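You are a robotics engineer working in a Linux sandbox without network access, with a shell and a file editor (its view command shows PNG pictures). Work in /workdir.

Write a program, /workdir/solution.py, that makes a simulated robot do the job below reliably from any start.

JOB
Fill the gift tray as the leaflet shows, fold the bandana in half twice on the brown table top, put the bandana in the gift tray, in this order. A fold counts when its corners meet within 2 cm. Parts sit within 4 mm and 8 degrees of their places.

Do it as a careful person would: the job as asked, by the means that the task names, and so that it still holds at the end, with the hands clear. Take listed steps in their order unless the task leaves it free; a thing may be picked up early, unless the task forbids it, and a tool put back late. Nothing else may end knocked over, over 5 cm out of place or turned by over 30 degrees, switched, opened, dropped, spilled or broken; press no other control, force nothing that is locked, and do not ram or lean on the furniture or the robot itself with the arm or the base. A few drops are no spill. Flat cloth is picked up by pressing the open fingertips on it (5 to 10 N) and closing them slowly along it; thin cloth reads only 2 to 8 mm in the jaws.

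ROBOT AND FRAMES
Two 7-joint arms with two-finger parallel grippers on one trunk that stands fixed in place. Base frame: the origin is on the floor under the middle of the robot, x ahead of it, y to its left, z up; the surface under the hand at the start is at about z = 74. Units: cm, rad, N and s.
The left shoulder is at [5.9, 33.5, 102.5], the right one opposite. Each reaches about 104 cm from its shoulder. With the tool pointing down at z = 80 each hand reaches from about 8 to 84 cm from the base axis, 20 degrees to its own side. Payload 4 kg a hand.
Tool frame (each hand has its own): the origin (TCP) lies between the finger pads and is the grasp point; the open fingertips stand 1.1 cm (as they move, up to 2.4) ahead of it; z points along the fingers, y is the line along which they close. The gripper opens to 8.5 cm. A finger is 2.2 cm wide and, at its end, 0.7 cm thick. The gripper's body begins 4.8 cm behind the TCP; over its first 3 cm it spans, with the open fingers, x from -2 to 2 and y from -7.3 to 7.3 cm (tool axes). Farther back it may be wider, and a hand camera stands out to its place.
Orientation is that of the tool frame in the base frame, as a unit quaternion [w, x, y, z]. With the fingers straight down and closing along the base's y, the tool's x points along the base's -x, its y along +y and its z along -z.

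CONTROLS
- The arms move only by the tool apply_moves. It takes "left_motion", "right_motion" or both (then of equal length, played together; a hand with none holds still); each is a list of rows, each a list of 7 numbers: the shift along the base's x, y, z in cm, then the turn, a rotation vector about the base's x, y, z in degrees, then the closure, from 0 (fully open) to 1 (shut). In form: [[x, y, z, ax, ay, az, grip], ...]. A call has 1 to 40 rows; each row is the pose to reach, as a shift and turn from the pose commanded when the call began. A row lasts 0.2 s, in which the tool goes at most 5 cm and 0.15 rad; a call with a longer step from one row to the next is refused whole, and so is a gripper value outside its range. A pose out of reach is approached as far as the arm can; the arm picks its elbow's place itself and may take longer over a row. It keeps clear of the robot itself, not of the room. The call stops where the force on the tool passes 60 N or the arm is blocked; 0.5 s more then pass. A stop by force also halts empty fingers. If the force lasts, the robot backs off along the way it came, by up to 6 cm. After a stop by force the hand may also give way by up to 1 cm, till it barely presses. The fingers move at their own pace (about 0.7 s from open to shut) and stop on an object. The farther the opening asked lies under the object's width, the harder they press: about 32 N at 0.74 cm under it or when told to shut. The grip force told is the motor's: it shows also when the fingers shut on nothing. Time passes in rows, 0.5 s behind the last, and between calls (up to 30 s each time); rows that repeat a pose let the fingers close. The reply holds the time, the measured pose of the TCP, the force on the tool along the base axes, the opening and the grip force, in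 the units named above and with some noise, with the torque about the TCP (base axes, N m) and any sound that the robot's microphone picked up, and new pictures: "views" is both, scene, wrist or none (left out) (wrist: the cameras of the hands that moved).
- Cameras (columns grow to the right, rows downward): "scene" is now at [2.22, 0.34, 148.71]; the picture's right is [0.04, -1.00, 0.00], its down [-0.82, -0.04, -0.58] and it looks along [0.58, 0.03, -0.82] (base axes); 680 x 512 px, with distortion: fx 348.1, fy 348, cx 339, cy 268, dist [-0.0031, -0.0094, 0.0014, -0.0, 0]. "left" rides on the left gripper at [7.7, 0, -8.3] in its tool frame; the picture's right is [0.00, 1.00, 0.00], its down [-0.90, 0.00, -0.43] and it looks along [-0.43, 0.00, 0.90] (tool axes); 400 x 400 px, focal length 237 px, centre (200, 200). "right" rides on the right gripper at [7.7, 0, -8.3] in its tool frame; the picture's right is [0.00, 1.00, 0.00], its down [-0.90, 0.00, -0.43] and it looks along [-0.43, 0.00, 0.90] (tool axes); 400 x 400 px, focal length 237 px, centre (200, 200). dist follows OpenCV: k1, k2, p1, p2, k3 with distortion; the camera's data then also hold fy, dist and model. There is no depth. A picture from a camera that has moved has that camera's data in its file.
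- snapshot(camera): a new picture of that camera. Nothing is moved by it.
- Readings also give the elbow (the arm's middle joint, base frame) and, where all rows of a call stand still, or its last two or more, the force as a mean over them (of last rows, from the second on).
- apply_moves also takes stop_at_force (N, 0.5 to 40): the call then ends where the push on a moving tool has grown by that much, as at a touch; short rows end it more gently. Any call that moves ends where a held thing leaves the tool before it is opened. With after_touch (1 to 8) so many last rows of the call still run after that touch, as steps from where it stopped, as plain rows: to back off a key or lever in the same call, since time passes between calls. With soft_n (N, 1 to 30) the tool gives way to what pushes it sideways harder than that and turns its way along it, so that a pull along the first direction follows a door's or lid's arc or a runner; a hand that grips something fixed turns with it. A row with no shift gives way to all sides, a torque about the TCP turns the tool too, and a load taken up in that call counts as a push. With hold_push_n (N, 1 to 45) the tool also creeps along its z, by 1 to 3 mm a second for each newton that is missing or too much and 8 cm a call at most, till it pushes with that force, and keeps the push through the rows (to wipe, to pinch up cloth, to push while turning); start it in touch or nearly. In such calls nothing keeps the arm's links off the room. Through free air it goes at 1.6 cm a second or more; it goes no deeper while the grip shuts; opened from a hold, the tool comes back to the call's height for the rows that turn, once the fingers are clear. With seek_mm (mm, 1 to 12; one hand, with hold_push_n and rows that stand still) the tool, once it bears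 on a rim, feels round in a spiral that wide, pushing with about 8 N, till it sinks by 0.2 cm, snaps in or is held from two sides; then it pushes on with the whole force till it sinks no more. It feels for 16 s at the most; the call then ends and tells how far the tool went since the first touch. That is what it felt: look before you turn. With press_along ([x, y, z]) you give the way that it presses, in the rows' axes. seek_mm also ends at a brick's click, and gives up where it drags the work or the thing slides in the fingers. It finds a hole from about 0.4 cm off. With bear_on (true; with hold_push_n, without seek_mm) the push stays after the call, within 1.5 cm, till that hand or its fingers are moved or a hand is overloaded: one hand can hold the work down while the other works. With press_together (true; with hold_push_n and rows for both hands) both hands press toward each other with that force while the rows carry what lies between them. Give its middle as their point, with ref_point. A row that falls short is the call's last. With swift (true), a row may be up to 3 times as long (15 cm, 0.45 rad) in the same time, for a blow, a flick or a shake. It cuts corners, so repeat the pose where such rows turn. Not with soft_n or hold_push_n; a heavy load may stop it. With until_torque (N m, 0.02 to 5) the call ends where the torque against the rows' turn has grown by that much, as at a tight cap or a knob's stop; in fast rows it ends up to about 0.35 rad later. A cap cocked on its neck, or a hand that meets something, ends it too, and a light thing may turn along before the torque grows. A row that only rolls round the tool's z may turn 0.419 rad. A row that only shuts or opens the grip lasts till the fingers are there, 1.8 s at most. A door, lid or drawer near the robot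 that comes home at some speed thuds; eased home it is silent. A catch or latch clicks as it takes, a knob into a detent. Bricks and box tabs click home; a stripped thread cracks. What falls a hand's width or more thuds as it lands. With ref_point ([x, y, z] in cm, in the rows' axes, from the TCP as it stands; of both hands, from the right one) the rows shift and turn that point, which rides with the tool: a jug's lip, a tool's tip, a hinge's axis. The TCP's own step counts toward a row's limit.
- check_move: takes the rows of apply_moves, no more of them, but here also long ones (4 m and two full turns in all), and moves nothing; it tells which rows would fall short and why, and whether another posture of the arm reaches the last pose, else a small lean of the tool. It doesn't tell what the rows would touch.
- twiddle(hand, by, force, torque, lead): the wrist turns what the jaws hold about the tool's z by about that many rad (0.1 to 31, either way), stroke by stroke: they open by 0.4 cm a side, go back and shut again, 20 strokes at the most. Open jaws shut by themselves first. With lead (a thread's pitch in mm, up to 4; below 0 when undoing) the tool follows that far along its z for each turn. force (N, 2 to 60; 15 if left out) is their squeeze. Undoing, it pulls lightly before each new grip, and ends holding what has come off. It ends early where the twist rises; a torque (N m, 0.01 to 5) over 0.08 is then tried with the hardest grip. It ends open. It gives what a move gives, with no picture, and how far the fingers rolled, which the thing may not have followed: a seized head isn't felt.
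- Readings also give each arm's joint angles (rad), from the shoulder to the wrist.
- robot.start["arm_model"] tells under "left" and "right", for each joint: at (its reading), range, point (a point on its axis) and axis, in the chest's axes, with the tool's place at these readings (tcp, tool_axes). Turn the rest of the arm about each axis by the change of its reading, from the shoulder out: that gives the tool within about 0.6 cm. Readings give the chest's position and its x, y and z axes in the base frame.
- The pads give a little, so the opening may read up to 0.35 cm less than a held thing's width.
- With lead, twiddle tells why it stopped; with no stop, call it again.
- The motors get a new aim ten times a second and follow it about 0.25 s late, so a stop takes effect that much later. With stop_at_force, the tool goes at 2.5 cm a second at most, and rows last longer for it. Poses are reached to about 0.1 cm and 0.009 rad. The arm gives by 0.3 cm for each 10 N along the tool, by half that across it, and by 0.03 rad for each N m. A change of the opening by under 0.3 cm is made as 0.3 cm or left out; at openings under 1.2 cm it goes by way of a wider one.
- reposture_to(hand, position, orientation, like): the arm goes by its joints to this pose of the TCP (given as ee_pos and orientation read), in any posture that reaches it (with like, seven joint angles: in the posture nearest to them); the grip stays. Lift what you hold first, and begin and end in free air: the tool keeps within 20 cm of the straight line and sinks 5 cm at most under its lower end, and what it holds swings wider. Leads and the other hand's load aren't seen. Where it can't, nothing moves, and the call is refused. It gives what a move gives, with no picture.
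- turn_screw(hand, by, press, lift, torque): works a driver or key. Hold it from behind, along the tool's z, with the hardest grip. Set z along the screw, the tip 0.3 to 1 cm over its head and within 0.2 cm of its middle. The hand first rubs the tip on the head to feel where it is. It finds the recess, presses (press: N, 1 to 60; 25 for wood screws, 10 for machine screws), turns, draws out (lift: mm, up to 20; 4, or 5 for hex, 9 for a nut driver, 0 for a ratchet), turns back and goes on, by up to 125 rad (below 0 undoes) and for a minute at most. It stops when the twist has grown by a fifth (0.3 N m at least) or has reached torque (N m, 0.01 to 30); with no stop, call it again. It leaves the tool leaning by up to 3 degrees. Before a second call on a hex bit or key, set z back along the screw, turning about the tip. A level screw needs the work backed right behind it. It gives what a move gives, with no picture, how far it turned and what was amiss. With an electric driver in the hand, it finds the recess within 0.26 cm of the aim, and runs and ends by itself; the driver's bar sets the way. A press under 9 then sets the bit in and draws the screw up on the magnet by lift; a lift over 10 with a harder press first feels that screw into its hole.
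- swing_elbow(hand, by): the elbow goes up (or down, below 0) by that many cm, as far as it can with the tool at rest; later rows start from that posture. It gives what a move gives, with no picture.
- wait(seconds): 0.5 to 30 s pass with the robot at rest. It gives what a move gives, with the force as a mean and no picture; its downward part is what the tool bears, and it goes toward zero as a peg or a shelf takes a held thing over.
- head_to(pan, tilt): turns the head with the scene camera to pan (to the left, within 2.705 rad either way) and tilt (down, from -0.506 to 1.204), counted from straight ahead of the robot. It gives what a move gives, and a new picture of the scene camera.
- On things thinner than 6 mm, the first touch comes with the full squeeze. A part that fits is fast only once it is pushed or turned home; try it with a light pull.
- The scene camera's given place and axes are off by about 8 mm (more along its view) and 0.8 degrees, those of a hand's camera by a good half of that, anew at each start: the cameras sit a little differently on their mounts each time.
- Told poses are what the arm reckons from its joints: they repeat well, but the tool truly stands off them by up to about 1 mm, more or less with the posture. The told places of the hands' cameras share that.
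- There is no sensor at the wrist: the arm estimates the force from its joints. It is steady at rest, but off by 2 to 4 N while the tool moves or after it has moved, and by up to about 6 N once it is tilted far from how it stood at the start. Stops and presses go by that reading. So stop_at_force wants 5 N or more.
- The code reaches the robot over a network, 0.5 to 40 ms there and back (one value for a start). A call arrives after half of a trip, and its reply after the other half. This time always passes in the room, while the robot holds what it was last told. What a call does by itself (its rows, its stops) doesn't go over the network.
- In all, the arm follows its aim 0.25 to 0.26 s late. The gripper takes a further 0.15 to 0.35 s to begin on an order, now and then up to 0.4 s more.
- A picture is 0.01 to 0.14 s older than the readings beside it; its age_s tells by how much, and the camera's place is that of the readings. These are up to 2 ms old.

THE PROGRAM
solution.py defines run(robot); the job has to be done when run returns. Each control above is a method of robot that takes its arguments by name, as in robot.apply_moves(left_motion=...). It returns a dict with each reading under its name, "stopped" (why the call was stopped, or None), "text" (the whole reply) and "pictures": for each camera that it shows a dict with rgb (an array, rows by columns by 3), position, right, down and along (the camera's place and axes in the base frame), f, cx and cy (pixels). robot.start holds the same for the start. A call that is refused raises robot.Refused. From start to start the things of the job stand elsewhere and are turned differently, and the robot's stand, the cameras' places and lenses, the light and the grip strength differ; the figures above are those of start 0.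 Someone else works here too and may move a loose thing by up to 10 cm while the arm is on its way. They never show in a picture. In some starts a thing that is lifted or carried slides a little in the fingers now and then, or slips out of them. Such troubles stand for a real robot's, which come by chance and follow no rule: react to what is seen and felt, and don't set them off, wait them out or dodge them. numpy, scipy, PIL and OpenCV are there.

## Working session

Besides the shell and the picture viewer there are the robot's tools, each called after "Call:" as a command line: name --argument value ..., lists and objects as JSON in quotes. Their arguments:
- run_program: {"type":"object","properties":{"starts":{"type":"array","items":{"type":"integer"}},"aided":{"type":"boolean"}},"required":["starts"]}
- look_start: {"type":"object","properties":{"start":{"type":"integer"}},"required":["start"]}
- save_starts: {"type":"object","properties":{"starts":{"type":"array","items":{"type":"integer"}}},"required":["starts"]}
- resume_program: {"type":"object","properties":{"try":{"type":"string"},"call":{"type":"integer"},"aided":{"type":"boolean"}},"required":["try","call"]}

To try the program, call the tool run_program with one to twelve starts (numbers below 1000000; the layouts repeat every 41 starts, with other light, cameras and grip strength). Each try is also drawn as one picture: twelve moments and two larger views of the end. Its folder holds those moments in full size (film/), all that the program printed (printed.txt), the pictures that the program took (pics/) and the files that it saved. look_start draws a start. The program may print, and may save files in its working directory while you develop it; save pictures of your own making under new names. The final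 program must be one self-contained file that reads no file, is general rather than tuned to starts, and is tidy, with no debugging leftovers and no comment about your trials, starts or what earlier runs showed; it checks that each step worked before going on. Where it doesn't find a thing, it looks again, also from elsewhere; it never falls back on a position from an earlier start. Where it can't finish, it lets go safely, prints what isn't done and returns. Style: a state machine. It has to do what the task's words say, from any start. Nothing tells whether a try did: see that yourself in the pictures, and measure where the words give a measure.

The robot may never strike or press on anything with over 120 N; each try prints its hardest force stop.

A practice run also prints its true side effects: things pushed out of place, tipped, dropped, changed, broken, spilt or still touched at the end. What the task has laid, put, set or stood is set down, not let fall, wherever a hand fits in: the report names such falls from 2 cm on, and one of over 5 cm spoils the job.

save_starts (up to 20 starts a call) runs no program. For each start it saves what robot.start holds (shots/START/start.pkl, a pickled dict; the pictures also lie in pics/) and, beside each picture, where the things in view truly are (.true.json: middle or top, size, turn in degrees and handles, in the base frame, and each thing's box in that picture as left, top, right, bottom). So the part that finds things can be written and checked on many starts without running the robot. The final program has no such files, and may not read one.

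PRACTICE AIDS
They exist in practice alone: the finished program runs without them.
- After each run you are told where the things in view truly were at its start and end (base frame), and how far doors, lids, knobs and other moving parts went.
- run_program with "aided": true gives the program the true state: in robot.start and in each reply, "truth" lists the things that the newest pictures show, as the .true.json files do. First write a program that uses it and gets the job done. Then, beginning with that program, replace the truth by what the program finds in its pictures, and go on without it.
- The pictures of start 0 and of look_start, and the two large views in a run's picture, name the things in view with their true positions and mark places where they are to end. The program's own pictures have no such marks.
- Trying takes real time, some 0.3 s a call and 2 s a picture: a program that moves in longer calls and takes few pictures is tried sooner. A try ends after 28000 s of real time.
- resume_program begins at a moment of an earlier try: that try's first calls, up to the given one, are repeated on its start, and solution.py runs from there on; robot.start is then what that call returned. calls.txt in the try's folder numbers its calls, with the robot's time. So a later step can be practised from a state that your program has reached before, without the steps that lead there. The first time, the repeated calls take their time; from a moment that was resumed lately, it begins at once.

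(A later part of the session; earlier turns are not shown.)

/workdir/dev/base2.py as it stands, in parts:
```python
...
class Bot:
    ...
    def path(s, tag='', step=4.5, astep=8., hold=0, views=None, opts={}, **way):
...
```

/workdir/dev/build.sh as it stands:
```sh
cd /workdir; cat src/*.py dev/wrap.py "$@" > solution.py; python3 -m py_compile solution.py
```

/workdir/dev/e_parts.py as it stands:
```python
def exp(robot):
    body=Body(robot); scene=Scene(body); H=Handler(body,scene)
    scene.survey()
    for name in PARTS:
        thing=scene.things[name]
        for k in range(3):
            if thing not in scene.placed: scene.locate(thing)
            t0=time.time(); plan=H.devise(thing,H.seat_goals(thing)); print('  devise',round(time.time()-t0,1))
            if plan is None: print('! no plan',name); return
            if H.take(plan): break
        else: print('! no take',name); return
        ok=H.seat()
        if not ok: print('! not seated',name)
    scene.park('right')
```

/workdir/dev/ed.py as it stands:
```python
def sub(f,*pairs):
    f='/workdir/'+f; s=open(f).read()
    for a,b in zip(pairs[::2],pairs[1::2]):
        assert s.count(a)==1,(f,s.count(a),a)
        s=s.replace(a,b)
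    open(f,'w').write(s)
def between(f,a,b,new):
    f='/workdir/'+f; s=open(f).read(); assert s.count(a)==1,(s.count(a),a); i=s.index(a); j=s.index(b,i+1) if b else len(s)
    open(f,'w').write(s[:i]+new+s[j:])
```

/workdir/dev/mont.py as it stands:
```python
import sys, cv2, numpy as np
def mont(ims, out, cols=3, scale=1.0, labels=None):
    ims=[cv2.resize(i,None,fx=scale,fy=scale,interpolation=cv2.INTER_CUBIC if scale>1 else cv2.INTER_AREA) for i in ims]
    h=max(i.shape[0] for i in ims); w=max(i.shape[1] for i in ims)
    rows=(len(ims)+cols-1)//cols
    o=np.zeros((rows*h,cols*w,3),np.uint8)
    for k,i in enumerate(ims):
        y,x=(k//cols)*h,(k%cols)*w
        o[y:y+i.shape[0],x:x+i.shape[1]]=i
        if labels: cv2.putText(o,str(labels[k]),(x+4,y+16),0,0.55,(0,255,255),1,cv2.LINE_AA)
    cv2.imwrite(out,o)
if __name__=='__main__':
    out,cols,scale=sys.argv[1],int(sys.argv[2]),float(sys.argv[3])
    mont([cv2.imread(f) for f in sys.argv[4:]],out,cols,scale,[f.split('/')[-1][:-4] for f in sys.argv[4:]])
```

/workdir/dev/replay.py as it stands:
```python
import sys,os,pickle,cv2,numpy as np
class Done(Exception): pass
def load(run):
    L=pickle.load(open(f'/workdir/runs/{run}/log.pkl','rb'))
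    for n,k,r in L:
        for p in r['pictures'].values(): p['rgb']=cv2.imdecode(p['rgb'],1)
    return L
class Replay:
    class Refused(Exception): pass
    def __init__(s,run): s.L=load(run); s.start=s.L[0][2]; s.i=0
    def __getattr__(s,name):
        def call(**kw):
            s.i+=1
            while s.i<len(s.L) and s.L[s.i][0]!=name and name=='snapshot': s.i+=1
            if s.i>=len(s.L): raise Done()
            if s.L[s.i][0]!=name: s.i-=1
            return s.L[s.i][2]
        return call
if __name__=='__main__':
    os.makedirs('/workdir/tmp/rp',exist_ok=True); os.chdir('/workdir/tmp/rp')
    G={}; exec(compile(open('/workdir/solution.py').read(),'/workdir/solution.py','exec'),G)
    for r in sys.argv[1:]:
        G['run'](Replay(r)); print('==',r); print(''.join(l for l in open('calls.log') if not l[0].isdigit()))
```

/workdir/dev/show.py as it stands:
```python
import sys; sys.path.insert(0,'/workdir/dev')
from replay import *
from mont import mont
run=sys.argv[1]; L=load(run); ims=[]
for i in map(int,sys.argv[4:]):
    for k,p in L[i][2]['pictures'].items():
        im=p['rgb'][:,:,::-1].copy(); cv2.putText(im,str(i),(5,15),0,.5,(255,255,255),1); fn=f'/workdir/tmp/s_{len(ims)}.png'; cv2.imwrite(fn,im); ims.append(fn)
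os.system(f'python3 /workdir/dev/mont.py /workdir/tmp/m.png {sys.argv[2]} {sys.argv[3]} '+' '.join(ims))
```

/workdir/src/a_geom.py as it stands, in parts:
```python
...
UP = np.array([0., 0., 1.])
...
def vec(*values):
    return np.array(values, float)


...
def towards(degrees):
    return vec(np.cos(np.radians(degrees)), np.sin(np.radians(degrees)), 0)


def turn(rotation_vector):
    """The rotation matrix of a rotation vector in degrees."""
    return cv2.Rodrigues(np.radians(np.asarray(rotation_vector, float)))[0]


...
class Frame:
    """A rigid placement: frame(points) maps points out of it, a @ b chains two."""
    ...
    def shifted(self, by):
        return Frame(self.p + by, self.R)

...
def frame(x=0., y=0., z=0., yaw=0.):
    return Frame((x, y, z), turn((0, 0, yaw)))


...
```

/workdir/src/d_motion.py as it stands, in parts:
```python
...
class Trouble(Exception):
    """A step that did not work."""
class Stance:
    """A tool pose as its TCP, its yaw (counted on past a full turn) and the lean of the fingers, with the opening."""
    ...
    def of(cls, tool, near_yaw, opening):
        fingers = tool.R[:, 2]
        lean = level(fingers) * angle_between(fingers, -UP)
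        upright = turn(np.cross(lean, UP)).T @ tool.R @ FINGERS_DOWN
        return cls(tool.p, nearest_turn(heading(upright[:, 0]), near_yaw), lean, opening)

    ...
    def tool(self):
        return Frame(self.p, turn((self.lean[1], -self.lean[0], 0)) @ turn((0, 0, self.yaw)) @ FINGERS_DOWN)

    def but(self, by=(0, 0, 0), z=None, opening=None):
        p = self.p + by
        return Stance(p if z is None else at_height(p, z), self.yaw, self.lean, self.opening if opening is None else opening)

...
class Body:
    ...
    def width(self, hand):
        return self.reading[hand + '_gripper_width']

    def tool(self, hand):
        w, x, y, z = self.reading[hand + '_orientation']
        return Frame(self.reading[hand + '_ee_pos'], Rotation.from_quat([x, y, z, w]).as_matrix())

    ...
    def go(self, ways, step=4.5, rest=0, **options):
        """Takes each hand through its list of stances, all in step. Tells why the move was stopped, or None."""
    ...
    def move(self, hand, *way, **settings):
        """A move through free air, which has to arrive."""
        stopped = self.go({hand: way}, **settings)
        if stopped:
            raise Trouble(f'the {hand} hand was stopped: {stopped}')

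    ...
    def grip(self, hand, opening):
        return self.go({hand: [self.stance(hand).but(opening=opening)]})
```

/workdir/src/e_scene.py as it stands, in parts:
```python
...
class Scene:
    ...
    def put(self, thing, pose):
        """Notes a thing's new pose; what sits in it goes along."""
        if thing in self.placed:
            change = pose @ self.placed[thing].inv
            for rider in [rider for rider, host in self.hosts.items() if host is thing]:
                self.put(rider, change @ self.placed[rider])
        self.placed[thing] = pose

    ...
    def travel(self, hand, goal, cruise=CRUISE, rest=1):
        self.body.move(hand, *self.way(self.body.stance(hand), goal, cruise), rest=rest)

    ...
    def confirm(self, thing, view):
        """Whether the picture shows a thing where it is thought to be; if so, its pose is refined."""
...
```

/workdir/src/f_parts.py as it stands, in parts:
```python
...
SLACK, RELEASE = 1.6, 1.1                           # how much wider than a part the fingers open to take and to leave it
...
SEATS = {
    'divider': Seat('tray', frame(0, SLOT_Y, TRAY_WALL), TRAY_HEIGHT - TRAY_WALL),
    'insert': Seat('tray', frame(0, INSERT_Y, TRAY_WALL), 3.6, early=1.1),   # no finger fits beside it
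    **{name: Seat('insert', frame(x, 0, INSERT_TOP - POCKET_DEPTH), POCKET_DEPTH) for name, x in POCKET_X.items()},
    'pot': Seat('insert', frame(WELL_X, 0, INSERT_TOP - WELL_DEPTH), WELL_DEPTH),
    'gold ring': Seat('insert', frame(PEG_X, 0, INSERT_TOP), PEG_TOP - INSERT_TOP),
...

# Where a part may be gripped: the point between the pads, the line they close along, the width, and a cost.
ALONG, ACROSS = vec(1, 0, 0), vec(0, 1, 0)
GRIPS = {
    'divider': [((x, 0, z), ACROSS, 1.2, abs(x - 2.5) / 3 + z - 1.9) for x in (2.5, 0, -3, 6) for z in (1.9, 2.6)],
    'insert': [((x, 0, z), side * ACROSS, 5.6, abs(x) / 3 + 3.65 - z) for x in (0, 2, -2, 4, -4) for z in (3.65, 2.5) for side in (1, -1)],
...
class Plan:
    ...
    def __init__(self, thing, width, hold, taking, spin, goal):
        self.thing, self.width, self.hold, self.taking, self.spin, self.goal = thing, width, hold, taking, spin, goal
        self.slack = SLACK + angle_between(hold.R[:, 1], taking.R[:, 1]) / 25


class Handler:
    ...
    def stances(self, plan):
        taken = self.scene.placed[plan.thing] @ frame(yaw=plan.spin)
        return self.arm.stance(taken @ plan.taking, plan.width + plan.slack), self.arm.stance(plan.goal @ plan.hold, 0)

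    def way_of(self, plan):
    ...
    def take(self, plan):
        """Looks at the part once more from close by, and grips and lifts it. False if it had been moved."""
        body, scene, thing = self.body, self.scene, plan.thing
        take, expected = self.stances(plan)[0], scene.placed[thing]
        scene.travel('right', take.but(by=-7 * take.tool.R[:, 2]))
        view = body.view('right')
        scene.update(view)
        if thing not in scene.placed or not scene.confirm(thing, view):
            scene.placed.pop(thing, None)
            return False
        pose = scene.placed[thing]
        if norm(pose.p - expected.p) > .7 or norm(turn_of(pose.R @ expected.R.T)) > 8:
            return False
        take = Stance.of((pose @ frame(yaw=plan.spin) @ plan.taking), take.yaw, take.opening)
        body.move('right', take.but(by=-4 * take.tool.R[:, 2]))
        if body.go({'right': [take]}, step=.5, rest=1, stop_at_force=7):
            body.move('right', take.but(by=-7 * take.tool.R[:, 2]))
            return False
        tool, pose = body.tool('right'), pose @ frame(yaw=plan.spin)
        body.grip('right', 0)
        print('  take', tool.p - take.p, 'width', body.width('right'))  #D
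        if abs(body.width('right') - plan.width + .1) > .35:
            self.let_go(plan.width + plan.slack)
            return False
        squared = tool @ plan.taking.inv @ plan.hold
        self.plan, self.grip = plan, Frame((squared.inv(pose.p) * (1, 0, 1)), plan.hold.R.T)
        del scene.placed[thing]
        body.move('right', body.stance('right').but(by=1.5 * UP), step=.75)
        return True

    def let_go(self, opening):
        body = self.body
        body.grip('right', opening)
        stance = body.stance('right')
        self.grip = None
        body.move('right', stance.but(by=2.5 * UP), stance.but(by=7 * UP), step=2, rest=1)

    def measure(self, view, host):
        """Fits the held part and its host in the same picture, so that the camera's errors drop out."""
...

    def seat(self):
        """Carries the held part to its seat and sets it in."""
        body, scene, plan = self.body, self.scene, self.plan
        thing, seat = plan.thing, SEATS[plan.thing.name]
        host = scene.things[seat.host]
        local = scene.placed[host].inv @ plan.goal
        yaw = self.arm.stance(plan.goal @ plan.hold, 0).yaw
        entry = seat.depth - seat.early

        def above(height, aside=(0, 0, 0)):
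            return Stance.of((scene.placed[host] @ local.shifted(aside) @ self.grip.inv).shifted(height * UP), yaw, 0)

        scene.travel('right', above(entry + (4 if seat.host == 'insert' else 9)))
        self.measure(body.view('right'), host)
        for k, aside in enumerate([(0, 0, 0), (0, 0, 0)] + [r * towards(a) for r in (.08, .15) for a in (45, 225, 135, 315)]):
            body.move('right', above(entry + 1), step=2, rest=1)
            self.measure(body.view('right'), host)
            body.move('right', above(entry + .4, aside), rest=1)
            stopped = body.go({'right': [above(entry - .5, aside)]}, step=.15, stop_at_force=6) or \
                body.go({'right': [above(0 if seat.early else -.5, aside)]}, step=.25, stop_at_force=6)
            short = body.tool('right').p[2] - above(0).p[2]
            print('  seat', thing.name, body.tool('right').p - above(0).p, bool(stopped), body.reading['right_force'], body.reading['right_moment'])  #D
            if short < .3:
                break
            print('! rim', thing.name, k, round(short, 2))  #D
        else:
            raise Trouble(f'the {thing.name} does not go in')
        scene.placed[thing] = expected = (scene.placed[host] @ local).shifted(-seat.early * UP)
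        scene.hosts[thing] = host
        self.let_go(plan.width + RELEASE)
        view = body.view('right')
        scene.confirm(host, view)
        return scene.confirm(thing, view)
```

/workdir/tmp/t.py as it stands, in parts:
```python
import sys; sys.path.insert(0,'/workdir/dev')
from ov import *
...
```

Call:
run_program --starts '[1,2,3,4]'

```text
start 1: the program ran to its end; ended at 246 s after 165 calls; force stops 0; side effects: none; picture: runs/014_start1/film.png
truly, at the start (base frame, cm): gift tray middle [57.3, -46.0, 75.5], turned 7.0 degrees; divider bar middle [75.4, -11.4, 75.8], turned 138.0 degrees; velvet insert middle [58.5, -18.8, 77.3], turned -88.0 degrees; yellow miniature middle [72.9, -23.9, 76.5], turned 59.0 degrees; green miniature middle [47.9, -17.9, 76.5], turned -78.0 degrees; blue miniature middle [48.7, -13.5, 76.5], turned 12.0 degrees; pink miniature middle [44.1, 0.3, 76.5], turned 64.0 degrees; hand cream pot middle [38.7, -20.5, 75.6], turned -6.0 degrees; gold scarf ring middle [37.2, -8.1, 74.7], turned -85.0 degrees; silver scarf ring middle [45.9, -23.4, 74.7], turned 53.0 degrees; bandana middle [56.5, 23.1, 74.2], its own corners [[38.4, 37.1, 74.2], [42.0, 5.5, 74.1], [74.4, 8.2, 74.3], [71.2, 41.1, 74.1]], 94% lying open; brown table top top [70.5, -8.0, 74.0], turned -90.0 degrees; gift tray top [57.7, -49.8, 74.4], turned 7.0 degrees; leaflet middle [86.6, -43.8, 87.3], turned -91.0 degrees
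truly, at the end (base frame, cm): gift tray middle [57.1, -45.9, 75.5], turned 7.0 degrees; divider bar middle [56.3, -39.2, 76.2], turned -173.0 degrees; velvet insert middle [55.8, -35.1, 77.7], turned 8.0 degrees; yellow miniature middle [47.7, -36.3, 79.1], turned 8.0 degrees; green miniature middle [50.7, -35.8, 79.1], turned -172.0 degrees; blue miniature middle [53.8, -35.4, 79.1], turned 8.0 degrees; pink miniature middle [56.9, -34.9, 79.1], turned 8.0 degrees; hand cream pot middle [60.5, -34.5, 78.2], turned -11.0 degrees; gold scarf ring middle [64.1, -34.0, 78.9], turned -91.0 degrees; silver scarf ring middle [64.0, -34.1, 80.4], turned 51.0 degrees; bandana middle [56.5, 23.1, 74.2], its own corners [[38.4, 37.1, 74.2], [42.0, 5.5, 74.1], [74.4, 8.2, 74.3], [71.2, 41.1, 74.1]], 94% lying open; brown table top top [70.5, -8.0, 74.0], turned -90.0 degrees; gift tray top [57.6, -49.7, 74.4], turned 7.0 degrees
ok

start 2: the program ran to its end; ended at 95 s after 51 calls; force stops 0; side effects: gift insert broken; picture: runs/014_start2/film.png
truly, at the start (base frame, cm): gift tray middle [57.9, -38.6, 75.5], turned 36.0 degrees; divider bar middle [71.0, -6.2, 75.8], turned -79.0 degrees; velvet insert middle [60.9, -7.8, 77.3], turned 102.0 degrees; yellow miniature middle [45.5, -16.4, 76.5], turned -23.0 degrees; green miniature middle [59.6, 6.5, 76.5], turned -171.0 degrees; blue miniature middle [46.6, -8.0, 76.5], turned 9.0 degrees; pink miniature middle [78.3, -12.4, 76.5], turned -88.0 degrees; hand cream pot middle [45.3, -1.7, 75.6], turned 156.0 degrees; gold scarf ring middle [52.1, 4.0, 74.7], turned -161.0 degrees; silver scarf ring middle [52.9, -16.5, 74.7], turned 4.0 degrees; bandana middle [62.0, 34.2, 74.2],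 its own corners [[40.9, 42.9, 74.2], [52.7, 13.5, 74.1], [83.3, 24.7, 74.3], [71.4, 55.6, 74.1]], 94% lying open; brown table top top [75.5, 2.0, 74.0], turned -90.0 degrees; gift tray top [60.2, -41.6, 74.4], turned 36.0 degrees
truly, at the end (base frame, cm): gift tray middle [58.0, -38.5, 75.5], turned 36.0 degrees; divider bar middle [54.0, -33.0, 76.2], turned -144.0 degrees; velvet insert middle [60.9, -7.9, 77.3], turned 102.0 degrees; yellow miniature middle [45.5, -16.4, 76.5], turned -23.0 degrees; green miniature middle [59.6, 6.5, 76.5], turned -171.0 degrees; blue miniature middle [46.6, -8.0, 76.5], turned 9.0 degrees; pink miniature middle [78.3, -12.4, 76.5], turned -88.0 degrees; hand cream pot middle [45.3, -1.7, 75.6], turned 156.0 degrees; gold scarf ring middle [52.1, 4.0, 74.7], turned -161.0 degrees; silver scarf ring middle [52.9, -16.5, 74.7], turned 4.0 degrees; bandana middle [62.0, 34.2, 74.2], its own corners [[40.9, 42.9, 74.2], [52.7, 13.5, 74.1], [83.3, 24.7, 74.3], [71.4, 55.6, 74.1]], 94% lying open; brown table top top [75.5, 2.0, 74.0], turned -90.0 degrees; gift tray top [60.2, -41.6, 74.4], turned 36.0 degrees
Traceback (most recent call last):
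  File "solution.py", line 1194, in run
    try: (globals().get('exp') or _run)(LOG)
         ~~~~~~~~~~~~~~~~~~~~~~~~~~~~~~^^^^^
  File "solution.py", line 1205, in exp
    if thing not in scene.placed: scene.locate(thing)
                                  ~~~~~~~~~~~~^^^^^^^
  File "solution.py", line 892, in locate
    raise Trouble(f'the {thing.name} is nowhere to be seen')
<run_path>.Trouble: the insert is nowhere to be seen

! lost insert

start 3: the program ran to its end; ended at 113 s after 74 calls; force stops 0; side effects: gift divider is still touched; picture: runs/014_start3/film.png
truly, at the start (base frame, cm): gift tray middle [53.8, -55.0, 75.5], turned 113.0 degrees; divider bar middle [66.0, -17.8, 75.8], turned -89.0 degrees; velvet insert middle [73.2, -14.7, 77.3], turned 86.0 degrees; yellow miniature middle [43.3, -34.6, 76.5], turned -137.0 degrees; green miniature middle [50.1, -20.1, 76.5], turned -103.0 degrees; blue miniature middle [50.8, -27.3, 76.5], turned -113.0 degrees; pink miniature middle [54.1, -16.8, 76.5], turned 137.0 degrees; hand cream pot middle [56.7, -23.3, 75.6], turned 67.0 degrees; gold scarf ring middle [56.0, -31.5, 74.7], turned -102.0 degrees; silver scarf ring middle [60.9, -17.7, 74.7], turned 17.0 degrees; bandana middle [53.4, 17.0, 74.2], its own corners [[33.7, 28.6, 74.2], [41.2, -2.3, 74.1], [73.1, 4.5, 74.3], [65.8, 36.7, 74.1]], 94% lying open; brown table top top [70.5, -13.0, 74.0], turned -90.0 degrees; gift tray top [57.3, -53.5, 74.4], turned 113.0 degrees
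truly, at the end (base frame, cm): gift tray middle [53.6, -54.9, 75.5], turned 113.0 degrees; divider bar middle [47.8, -57.8, 77.6], turned -67.0 degrees; velvet insert middle [75.2, -21.1, 77.3], turned 86.0 degrees; yellow miniature middle [43.3, -34.6, 76.5], turned -137.0 degrees; green miniature middle [50.1, -20.1, 76.5], turned -103.0 degrees; blue miniature middle [50.8, -27.3, 76.5], turned -113.0 degrees; pink miniature middle [54.1, -16.8, 76.5], turned 137.0 degrees; hand cream pot middle [56.7, -23.3, 75.6], turned 67.0 degrees; gold scarf ring middle [56.0, -31.5, 74.7], turned -102.0 degrees; silver scarf ring middle [60.9, -17.7, 74.7], turned 17.0 degrees; bandana middle [53.4, 17.0, 74.2], its own corners [[33.7, 28.6, 74.2], [41.2, -2.3, 74.1], [73.1, 4.5, 74.3], [65.8, 36.7, 74.1]], 94% lying open; brown table top top [70.5, -13.0, 74.0], turned -90.0 degrees; gift tray top [57.1, -53.5, 74.4], turned 113.0 degrees
Traceback (most recent call last):
  File "solution.py", line 1194, in run
    try: (globals().get('exp') or _run)(LOG)
         ~~~~~~~~~~~~~~~~~~~~~~~~~~~~~~^^^^^
  File "solution.py", line 1210, in exp
    ok=H.seat()
  File "solution.py", line 1151, in seat
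    raise Trouble(f'the {thing.name} does not go in')
<run_path>.Trouble: the divider does not go in

! rim divider 0 1.2
! rim divider 1 1.19
! rim divider 2 1.14
! rim divider 3 1.21
! rim divider 4 1.22
! rim divider 5 1.25
! rim divider 6 1.22
! rim divider 7 1.2
! rim divider 8 1.34
! rim divider 9 1.35

start 4: the program ran to its end; ended at 109 s after 72 calls; force stops 0; side effects: gift divider is still touched; picture: runs/014_start4/film.png
truly, at the start (base frame, cm): gift tray middle [54.1, -40.3, 75.5], turned -77.0 degrees; divider bar middle [67.7, -5.9, 75.8], turned -126.0 degrees; velvet insert middle [55.6, -8.3, 77.3], turned -95.0 degrees; yellow miniature middle [46.8, -5.8, 76.5], turned -23.0 degrees; green miniature middle [47.2, 5.7, 76.5], turned 117.0 degrees; blue miniature middle [38.1, -6.5, 76.5], turned -92.0 degrees; pink miniature middle [32.9, -8.4, 76.5], turned 49.0 degrees; hand cream pot middle [31.9, -25.4, 75.6], turned 174.0 degrees; gold scarf ring middle [40.0, -19.1, 74.7], turned -101.0 degrees; silver scarf ring middle [40.2, -11.8, 74.7], turned -144.0 degrees; bandana middle [53.0, 27.7, 74.2], its own corners [[35.7, 42.7, 74.2], [37.5, 10.9, 74.1], [70.1, 11.9, 74.3], [68.7, 44.9, 74.1]], 94% lying open; brown table top top [65.5, -3.0, 74.0], turned -90.0 degrees; gift tray top [50.4, -41.1, 74.4], turned -77.0 degrees
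truly, at the end (base frame, cm): gift tray middle [54.1, -40.1, 75.5], turned -77.0 degrees; divider bar middle [60.8, -39.1, 77.5], turned 103.0 degrees; velvet insert middle [55.6, -8.3, 77.3], turned -95.0 degrees; yellow miniature middle [46.8, -5.8, 76.5], turned -23.0 degrees; green miniature middle [47.2, 5.7, 76.5], turned 117.0 degrees; blue miniature middle [38.1, -6.5, 76.5], turned -92.0 degrees; pink miniature middle [32.9, -8.4, 76.5], turned 49.0 degrees; hand cream pot middle [31.9, -25.4, 75.6], turned 174.0 degrees; gold scarf ring middle [40.0, -19.1, 74.7], turned -101.0 degrees; silver scarf ring middle [40.2, -11.8, 74.7], turned -144.0 degrees; bandana middle [53.0, 27.7, 74.2], its own corners [[35.7, 42.7, 74.2], [37.5, 10.9, 74.1], [70.1, 11.9, 74.3], [68.7, 44.9, 74.1]], 94% lying open; brown table top top [65.5, -3.0, 74.0], turned -90.0 degrees; gift tray top [50.4, -40.9, 74.4], turned -77.0 degrees; leaflet middle [88.6, -17.6, 87.3], turned -97.0 degrees
Traceback (most recent call last):
  File "solution.py", line 1194, in run
    try: (globals().get('exp') or _run)(LOG)
         ~~~~~~~~~~~~~~~~~~~~~~~~~~~~~~^^^^^
  File "solution.py", line 1210, in exp
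    ok=H.seat()
  File "solution.py", line 1151, in seat
    raise Trouble(f'the {thing.name} does not go in')
<run_path>.Trouble: the divider does not go in

! rim divider 0 2.52
! rim divider 1 2.44
! rim divider 2 0.89
! rim divider 3 0.93
! rim divider 4 0.95
! rim divider 5 0.99
! rim divider 6 1.02
! rim divider 7 1.01
! rim divider 8 1.01
! rim divider 9 1.01
```

```bash
cd /workdir && cut -c1-200 runs/014_start2/calls.log | sed -n '/plan divider/,$p' | head -50; echo; cut -c1-200 runs/014_start3/calls.log | sed -n '/plan divider/,$p' | grep -v '^[0-9]' | head -22;  cut -c1-200 runs/014_start4/calls.log | sed -n '/plan divider/,$p' | grep -v '^[0-9]' | head -22
```

```text
  plan divider 1.7 [2.5  0.   3.46] lean [0.01 0.  ] [ 0. -0.] yaw 281 216
  devise 0.1
17 apply t41.1 r60  r[8] [71.62 -8.74 84.44] F[-0.4, 0.2, -1.0] w2.79 g0.0 q[-1.   1.6  1.2] 
18 snaps t0.0 r61 camera=right 
  confirm divider 89 1.0 [-0.08 -0.04 -0.  ]
  confirm insert 197 0.9 [-0.03  0.01 -0.01]
  confirm divider 89 1.0 [-0. -0. -0.]
19 apply t42.2 r62  r[1] [71.44 -8.8  81.46] F[-0.1, 0.6, 0.3] w2.79 g0.0 q[-1.   1.5  1.2] 
20 apply t44.7 r65 stop_at_force=7 r[10] [71.44 -8.74 77.39] F[0.1, -0.7, -0.5] w2.79 g0.1 q[-0.9  1.4  1.1] 
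21 apply t46.0 r66  r[1] [71.44 -8.72 77.44] F[0.1, -1.1, -0.5] w1.21 g43.9 q[-0.9  1.4  1.1] 
  take [-0.01  0.02 -0.06] width 1.21
22 apply t47.0 r68  r[2] [71.43 -8.68 78.99] F[-1.4, -1.3, -1.6] w1.21 g43.9 q[-0.9  1.4  1.1] 
23 apply t50.2 r73  r[13] [ 51.74 -34.58  89.38] F[-1.7, 0.2, -1.5] w1.21 g43.8 q[-1.   1.1  0.1] 
24 snaps t0.0 r74 camera=right 
  held 34 0.83 [-0.04 -0.04 -0.03] [0.27 0.16 0.07] host 35 1.0 [ 0.09  0.06 -0.  ] [-0.   -0.   -0.18]
25 apply t52.0 r78  r[6] [ 51.93 -34.4   81.29] F[-1.4, -0.8, -0.9] w1.21 g43.7 q[-0.9  0.9 -0. ] 
26 snaps t0.0 r79 camera=right 
  held 40 0.98 [ 0.02 -0.01 -0.  ] [0.19 0.1  0.02] host 15 1.0 [ 0.01 -0.02 -0.  ] [-0.   -0.    0.04]
27 apply t53.0 r80  r[2] [ 51.98 -34.44  80.81] F[0.4, 0.3, -2.6] w1.21 g44.2 q[-0.8  0.9 -0. ] 
28 apply t55.0 r83 stop_at_force=6 r[7] [ 51.89 -34.45  79.87] F[0.1, 0.2, -0.2] w1.21 g43.5 q[-0.8  0.9 -0.1] 
29 apply t57.6 r87 stop_at_force=6 r[11] [ 51.95 -34.43  77.83] F[-0.8, -1.6, 0.3] w1.21 g44.1 q[-0.8  0.8 -0.1] stopped in row 10 (right hand): the force on the tool changed by as much as was asked; 
  seat divider [0.03 0.01 0.06] True [-0.8, -1.6, 0.3] [0.25, -0.33, 0.0]
30 apply t58.7 r89  r[1] [ 51.95 -34.43  77.83] F[-0.8, -1.7, -0.1] w2.29 g0.1 q[-0.8  0.8 -0.1] 
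31 apply t60.5 r90  r[6] [ 51.93 -34.45  84.89] F[-2.3, 0.3, -0.4] w2.29 g0.3 q[-0.9  1.   0. ] 
32 snaps t0.0 r91 camera=right 
  confirm tray 23 1.0 [ 0.01  0.09 -0.  ]
  confirm divider 52 1.0 [ 0.01 -0.14 -0.  ]
  plan insert 1.3 [0.   0.   4.75] lean [ 0.01 -0.  ] [ 0.01 -0.  ] yaw 282 216
  devise 0.4
33 apply t63.9 r95  r[12] [60.88 -7.86 85.66] F[-0.1, -2.1, -0.1] w7.19 g0.1 q[-1.   1.4  0.8] 
34 snaps t0.0 r96 camera=right 
  confirm insert 302 0.95 [ 0.02 -0.01  0.01]
  confirm yellow 57 0.93 [-0.05 -0.07 -0.  ]
  confirm blue 57 1.0 [-0.06 -0.04  0.  ]
  confirm insert 301 0.95 [-0.    0.    0.01]
35 apply t64.9 r97  r[1] [60.94 -7.87 82.85] F[-0.7, -1.5, 0.8] w7.19 g0.1 q[-1.   1.3  0.8] 
36 apply t67.4 r100 stop_at_force=7 r[10] [60.94 -7.99 78.66] F[-1.2, 0.9, 1.2] w7.19 g0.0 q[-1.   1.2  0.8] 
37 apply t69.3 r103  r[1] [60.9  -7.99 78.86] F[0.6, 0.7, 2.9] w4.93 g38.0 q[-1.   1.2  0.8] 
  take [ 0.02 -0.07 -0.1 ] width 4.93
38 apply t70.7 r106  r[1] [60.89 -8.01 78.68] F[-0.5, 0.1, 0.2] w7.19 g0.1 q[-1.   1.2  0.8] 
39 apply t72.4 r107  r[6] [60.93 -7.97 85.68] F[0.0, -2.6, -1.0] w7.19 g0.2 q[-1.1  1.4  0.8] 
  plan insert 1.3 [0.   0.   4.75] lean [0.01 0.  ] [ 0.01 -0.  ] yaw 282 216
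  devise 0.3
40 apply t74.1 r109  r[4] [60.87 -8.01 85.78] F[-1.0, -0.6, -2.0] w7.19 g0.1 q[-1.   1.4  0.8] 
41 snaps t0.0 r110 camera=right 
  confirm insert 208 0.66 [-0.16 -0.05  0.02]
  found insert 23840 0.92 209 0.66 [60.76 -7.98 74.02] 102.0
! lost insert
  confirm yellow 57 0.93 [ 0.02 -0.03 -0.  ]
  confirm blue 59 0.98 [ 0.01 -0.02  0.  ]

  plan divider 0.8 [2.5  0.   3.46] lean [-0.  0.] [ 0. -0.] yaw 91 113
  devise 0.2
  confirm divider 87 0.96 [-0.    0.02 -0.  ]
  confirm pink 80 0.98 [-0.05 -0.02 -0.  ]
  confirm pot 50 0.98 [-0.01 -0.05  0.  ]
  confirm silver ring 51 1.0 [-0.01 -0.03  0.  ]
  confirm divider 87 0.96 [-0.  0. -0.]
  take [-0.05  0.   -0.08] width 1.2
  held 25 0.68 [-0.14 -0.03 -0.02] [-0.08 -0.49  0.07] host 31 1.0 [ 0.06 -0.09 -0.01] [-0.    0.   -0.08]
  held 31 0.74 [-0.08 -0.03  0.01] [-0.11 -0.46 -0.15] host 16 1.0 [ 0.03 -0.03 -0.  ] [-0.    0.    0.02]
  seat divider [ 0.06 -0.    1.2 ] True [0.7, 2.3, 3.2] [-0.53, -0.05, 0.0]
! rim divider 0 1.2
  held 34 0.81 [-0.03 -0.   -0.01] [-0.03  0.02  0.  ] host 16 1.0 [-0.03 -0.06 -0.  ] [-0.    0.    0.26]
  seat divider [ 0.06 -0.02  1.19] True [-0.8, 0.6, 3.4] [-0.18, -0.17, -0.02]
! rim divider 1 1.19
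  held 35 0.64 [ 0.   -0.01 -0.  ] [-0.07  0.13  0.01] host 16 1.0 [-0.02 -0.04 -0.  ] [-0.    0.    0.24]
  seat divider [-0.03  0.05  1.14] True [-0.6, -0.2, 1.2] [0.08, -0.14, 0.05]
! rim divider 2 1.14
  held 29 0.72 [ 0.01  0.04 -0.01] [0.08 0.17 0.05] host 16 1.0 [-0.06 -0.11 -0.  ] [-0.    0.    0.35]
  seat divider [0.06 0.04 1.21] True [-1.7, 1.7, 2.6] [-0.43, -0.43, 0.07]
! rim divider 3 1.21
  held 31 0.61 [-0.06 -0.03 -0.01] [-0.09 -0.02 -0.06] host 16 1.0 [ 0.02 -0.07 -0.  ] [-0.    0.    0.14]
  plan divider 0.8 [2.5  0.   3.46] lean [ 0. -0.] [0. 0.] yaw 234 103
  devise 0.1
  confirm divider 90 1.0 [-0.05  0.02  0.  ]
  confirm yellow 46 0.98 [-0.04 -0.03 -0.  ]
  confirm divider 90 1.0 [0. 0. 0.]
  take [-0.04  0.02 -0.03] width 1.2
  held 52 1.0 [0.02 0.11 0.01] [0.3  0.09 0.09] host 30 1.0 [-0.06 -0.03 -0.  ] [-0.   -0.    0.14]
  held 51 1.0 [-0.02 -0.02  0.02] [ 0.2 -0.2 -0. ] host 16 1.0 [-0.03 -0.01 -0.  ] [ 0.    0.   -0.12]
  seat divider [0.11 0.01 2.52] True [-0.8, -1.0, 1.3] [0.25, -0.07, -0.02]
! rim divider 0 2.52
  held 51 1.0 [ 0.01 -0.01  0.03] [ 0.21 -0.1  -0.1 ] host 16 1.0 [-0.01  0.01  0.  ] [ 0.    0.   -0.12]
  seat divider [0.05 0.01 2.44] True [-0.3, -0.5, 0.3] [0.31, 0.02, -0.05]
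! rim divider 1 2.44
  held 51 1.0 [ 0.   -0.    0.03] [ 0.1  -0.17 -0.09] host 16 1.0 [0.01 0.01 0.  ] [ 0.    0.   -0.12]
  seat divider [ 0.1  -0.07  0.89] True [0.0, 0.6, 2.2] [0.03, 0.1, 0.09]
! rim divider 2 0.89
  held 38 0.73 [-0.11 -0.03 -0.02] [ 0.22 -0.28 -0.19] host 15 1.0 [ 0.02 -0.06 -0.  ] [-0.   -0.   -0.18]
  seat divider [-0.03 -0.02  0.93] True [0.5, -1.3, 2.1] [0.35, 0.16, 0.06]
! rim divider 3 0.93
  held 39 0.75 [-0.07 -0.01 -0.02] [ 0.17 -0.18 -0.13] host 16 1.0 [-0.01 -0.06 -0.  ] [-0.  -0.  -0.1]
  seat divider [0.15 0.06 0.95] True [-0.6, -0.9, 1.7] [0.08, 0.1, 0.03]
! rim divider 4 0.95
```

```bash
cd /workdir && grep -E '^(2[3-9]|3[0-9]) ' runs/014_start3/calls.log | cut -c1-140; python3 dev/show.py 014_start3 4 1 $(grep snaps runs/014_start3/calls.log | awk '{print $1}' | sed -n '8,10p;18p') ; cp tmp/m.png tmp/m1.png;  python3 dev/show.py 014_start4 3 1 $(grep snaps runs/014_start4/calls.log | awk '{print $1}' | sed -n '8,9p;13p'); cp tmp/m.png tmp/m2.png; python3 dev/show.py 014_start2 1 1 41; python3 -c "
import cv2,numpy as np
a,b,c=[cv2.imread('/workdir/tmp/'+f) for f in ('m1.png','m2.png','m.png')]
cv2.imwrite('/workdir/tmp/m.png',np.vstack([a,np.hstack([b,c])]))"
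```

```text
23 apply t53.0 r70  r[14] [ 46.54 -55.26  89.41] F[-1.0, 0.3, 0.3] w1.2 g38.1 q[ 0.5  1.  -0.4] 
24 snaps t0.0 r71 camera=right 
25 apply t54.9 r74  r[6] [ 46.66 -55.49  81.27] F[-1.7, 1.7, 0.6] w1.2 g37.3 q[ 0.5  0.8 -0.3] 
26 snaps t0.0 r74 camera=right 
27 apply t55.9 r76  r[2] [ 46.67 -55.58  80.65] F[-0.6, 2.1, 1.1] w1.2 g37.3 q[ 0.5  0.7 -0.3] 
28 apply t57.6 r80 stop_at_force=6 r[6] [ 46.69 -55.58  80.06] F[0.0, 2.5, 4.6] w1.2 g38.2 q[ 0.5  0.7 -0.3] 
29 apply t59.6 r83 stop_at_force=6 r[12] [ 46.7  -55.56  78.9 ] F[0.7, 2.3, 3.2] w1.2 g37.9 q[ 0.4  0.7 -0.3] stopped in row 7 (right hand):
30 apply t60.8 r85  r[3] [ 46.59 -55.53  81.22] F[-0.9, 0.2, -0.5] w1.2 g38.1 q[ 0.5  0.8 -0.3] 
31 snaps t0.0 r86 camera=right 
32 apply t61.8 r88  r[2] [ 46.58 -55.58  80.73] F[-0.7, 0.4, -0.1] w1.2 g38.0 q[ 0.5  0.7 -0.3] 
33 apply t63.8 r90 stop_at_force=6 r[7] [ 46.68 -55.6   79.74] F[-0.7, 1.0, 1.0] w1.2 g37.6 q[ 0.4  0.7 -0.3] 
34 apply t65.8 r93 stop_at_force=6 r[11] [ 46.71 -55.61  78.88] F[-0.8, 0.6, 3.4] w1.2 g37.7 q[ 0.4  0.7 -0.3] stopped in row 7 (right hand)
35 apply t66.9 r95  r[3] [ 46.57 -55.56  81.25] F[-0.6, 0.2, -1.4] w1.2 g37.5 q[ 0.5  0.8 -0.3] 
36 snaps t0.0 r96 camera=right 
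37 apply t67.9 r97  r[2] [ 46.64 -55.63  80.69] F[-1.2, 0.7, 0.6] w1.2 g38.0 q[ 0.5  0.7 -0.3] 
38 apply t69.9 r100 stop_at_force=6 r[7] [ 46.55 -55.56  79.73] F[-0.6, 0.1, 1.0] w1.2 g38.0 q[ 0.4  0.7 -0.3] 
39 apply t71.8 r104 stop_at_force=6 r[11] [ 46.61 -55.55  78.83] F[-0.6, -0.2, 1.2] w1.2 g37.5 q[ 0.4  0.7 -0.3] stopped in row 7 (right han
```

View /workdir/tmp/m.png

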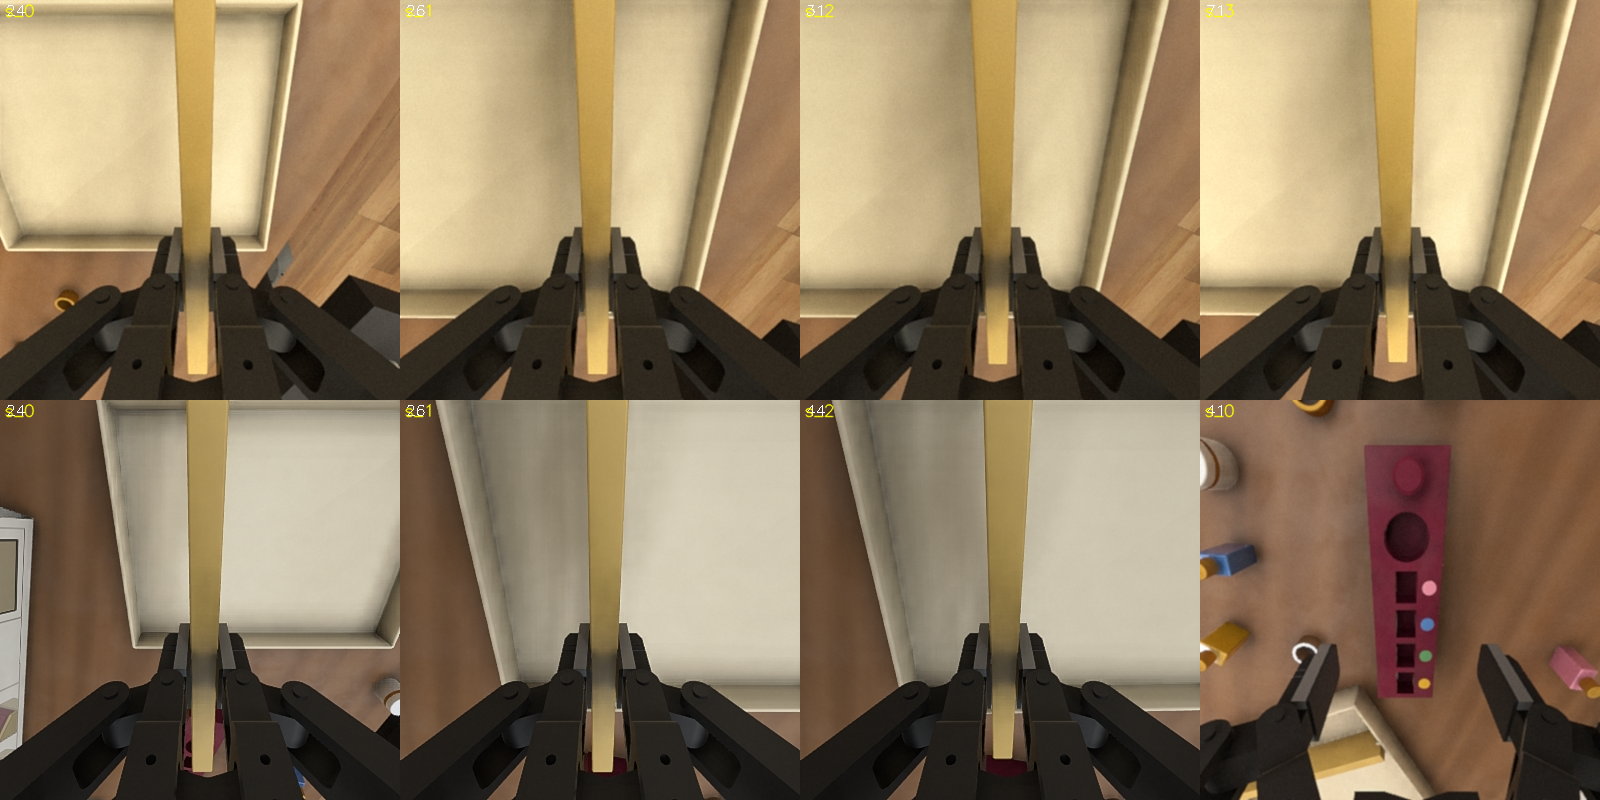

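```bash
cd /workdir && cat > tmp/e.py <<'EOF'
import sys; sys.path.insert(0,'/workdir/dev')
from ed import *
sub('src/f_parts.py',
"""        self.slack = SLACK + angle""","""        self.squeeze = 0 if thing.name == 'divider' else width - .2     # the others are held gently: the insert would crush
        self.slack = SLACK + angle""",
"self.arm.stance(plan.goal @ plan.hold, 0)\n","self.arm.stance(plan.goal @ plan.hold, plan.squeeze)\n",
"        body.grip('right', 0)\n","        body.grip('right', plan.squeeze)\n",
"'width', body.width('right'))","'width', body.width('right'), body.reading['right_grasp_force'])",
"abs(x - 2.5) / 3 + z - 1.9) for x in (2.5, 0, -3, 6)","abs(x) / 3 + z - 1.9) for x in (0, 2.5, -2.5, 5, -5)",
"""# Where a part may be gripped""",'''

def lead_in(name, attempt):
    """The poses by which a part passes the rim of its seat, from where its foot is level with that rim."""
    if name == 'divider':
        # One end, then the other, sweeps across its slot as it sinks; the first end is kept against its wall.
        end, poses = vec(10.45, 0, 0), []
        for t in np.linspace(0, 1, 37):
            poses.append(Frame((-.2, .22 * np.sin(6 * np.pi * t), .25 - .7 * t), turn((0, 3, 0))))
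        for t in np.linspace(0, 1, 37):
            poses.append(Frame((.2 + .2 * t, 0, -.45 - .1 * t), turn((0, 2.2 * (1 - t), .7 * np.sin(6 * np.pi * t)))))
        return [Frame(end) @ pose @ Frame(-end) for pose in poses]
    if name == 'insert':
        # Its side is laid against the divider, which stands higher than the tray's wall.
        return [frame(0, y, z) for y, z in ((.3, .4), (.3, -.5), (-.3, -.6), (-.35, -1.4))]
    aside = towards(135 * attempt) * min(.04 * attempt, .16)
    return [Frame(aside + z * UP) for z in (.4, -.5)]


# Where a part may be gripped''')
between('src/f_parts.py','    def seat(self):',None,'''    def seat(self):
        """Carries the held part to its seat and sets it in."""
        body, scene, plan = self.body, self.scene, self.plan
        thing, seat = plan.thing, SEATS[plan.thing.name]
        host = scene.things[seat.host]
        spin = Frame(R=(scene.placed[host] @ seat.pose).R.T @ plan.goal.R)
        yaw = self.arm.stance(plan.goal @ plan.hold, 0).yaw

        def stance(pose):
            """The stance that has the part at this pose, counted from the rim of its seat."""
            rim = (scene.placed[host] @ seat.pose).shifted(seat.depth * UP)
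            return Stance.of(rim @ pose @ spin @ self.grip.inv, yaw, plan.squeeze)

        scene.travel('right', stance(frame(z=4 if seat.host == 'insert' else 10)))
        self.measure(body.view('right'), host)
        for attempt in range(7 if seat.host == 'insert' else 3):
            body.move('right', stance(frame(z=1.2)), step=2, rest=1)
            if seat.host == 'insert':
                self.measure(body.view('right'), host)
            way = [stance(pose) for pose in lead_in(thing.name, attempt)]
            bottom = way[-1].but(z=stance(frame(z=seat.early - seat.depth)).p[2])
            body.move('right', way[0], rest=1)
            stopped = body.go({'right': way[1:]}, step=.15, stop_at_force=6 if seat.host == 'insert' else 14) or \\
                body.go({'right': [bottom.but(by=(0 if seat.early else -.5) * UP)]}, step=.25, stop_at_force=6)
            short = body.tool('right').p[2] - bottom.p[2]
            print('  seat', thing.name, body.tool('right').p - bottom.p, bool(stopped), body.reading['right_force'], body.reading['right_moment'])  #D
            if short < .3:
                break
            print('! rim', thing.name, attempt, round(short, 2))  #D
        else:
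            raise Trouble(f'the {thing.name} does not go in')
        scene.put(host, scene.placed[host].shifted((bottom.p - stance(Frame()).p) * (.7, .7, 0)))
        scene.placed[thing] = scene.placed[host] @ seat.pose @ spin
        scene.hosts[thing] = host
        self.let_go(plan.width + RELEASE)
        view = body.view('right')
        scene.confirm(host, view)
        ok = scene.confirm(thing, view)
        print('  sits', thing.name, ((scene.placed[host] @ seat.pose).inv @ scene.placed[thing]).p)  #D
        return ok
''')
EOF
python3 tmp/e.py && sh dev/build.sh dev/e_parts.py
```

```text
(no output)
```

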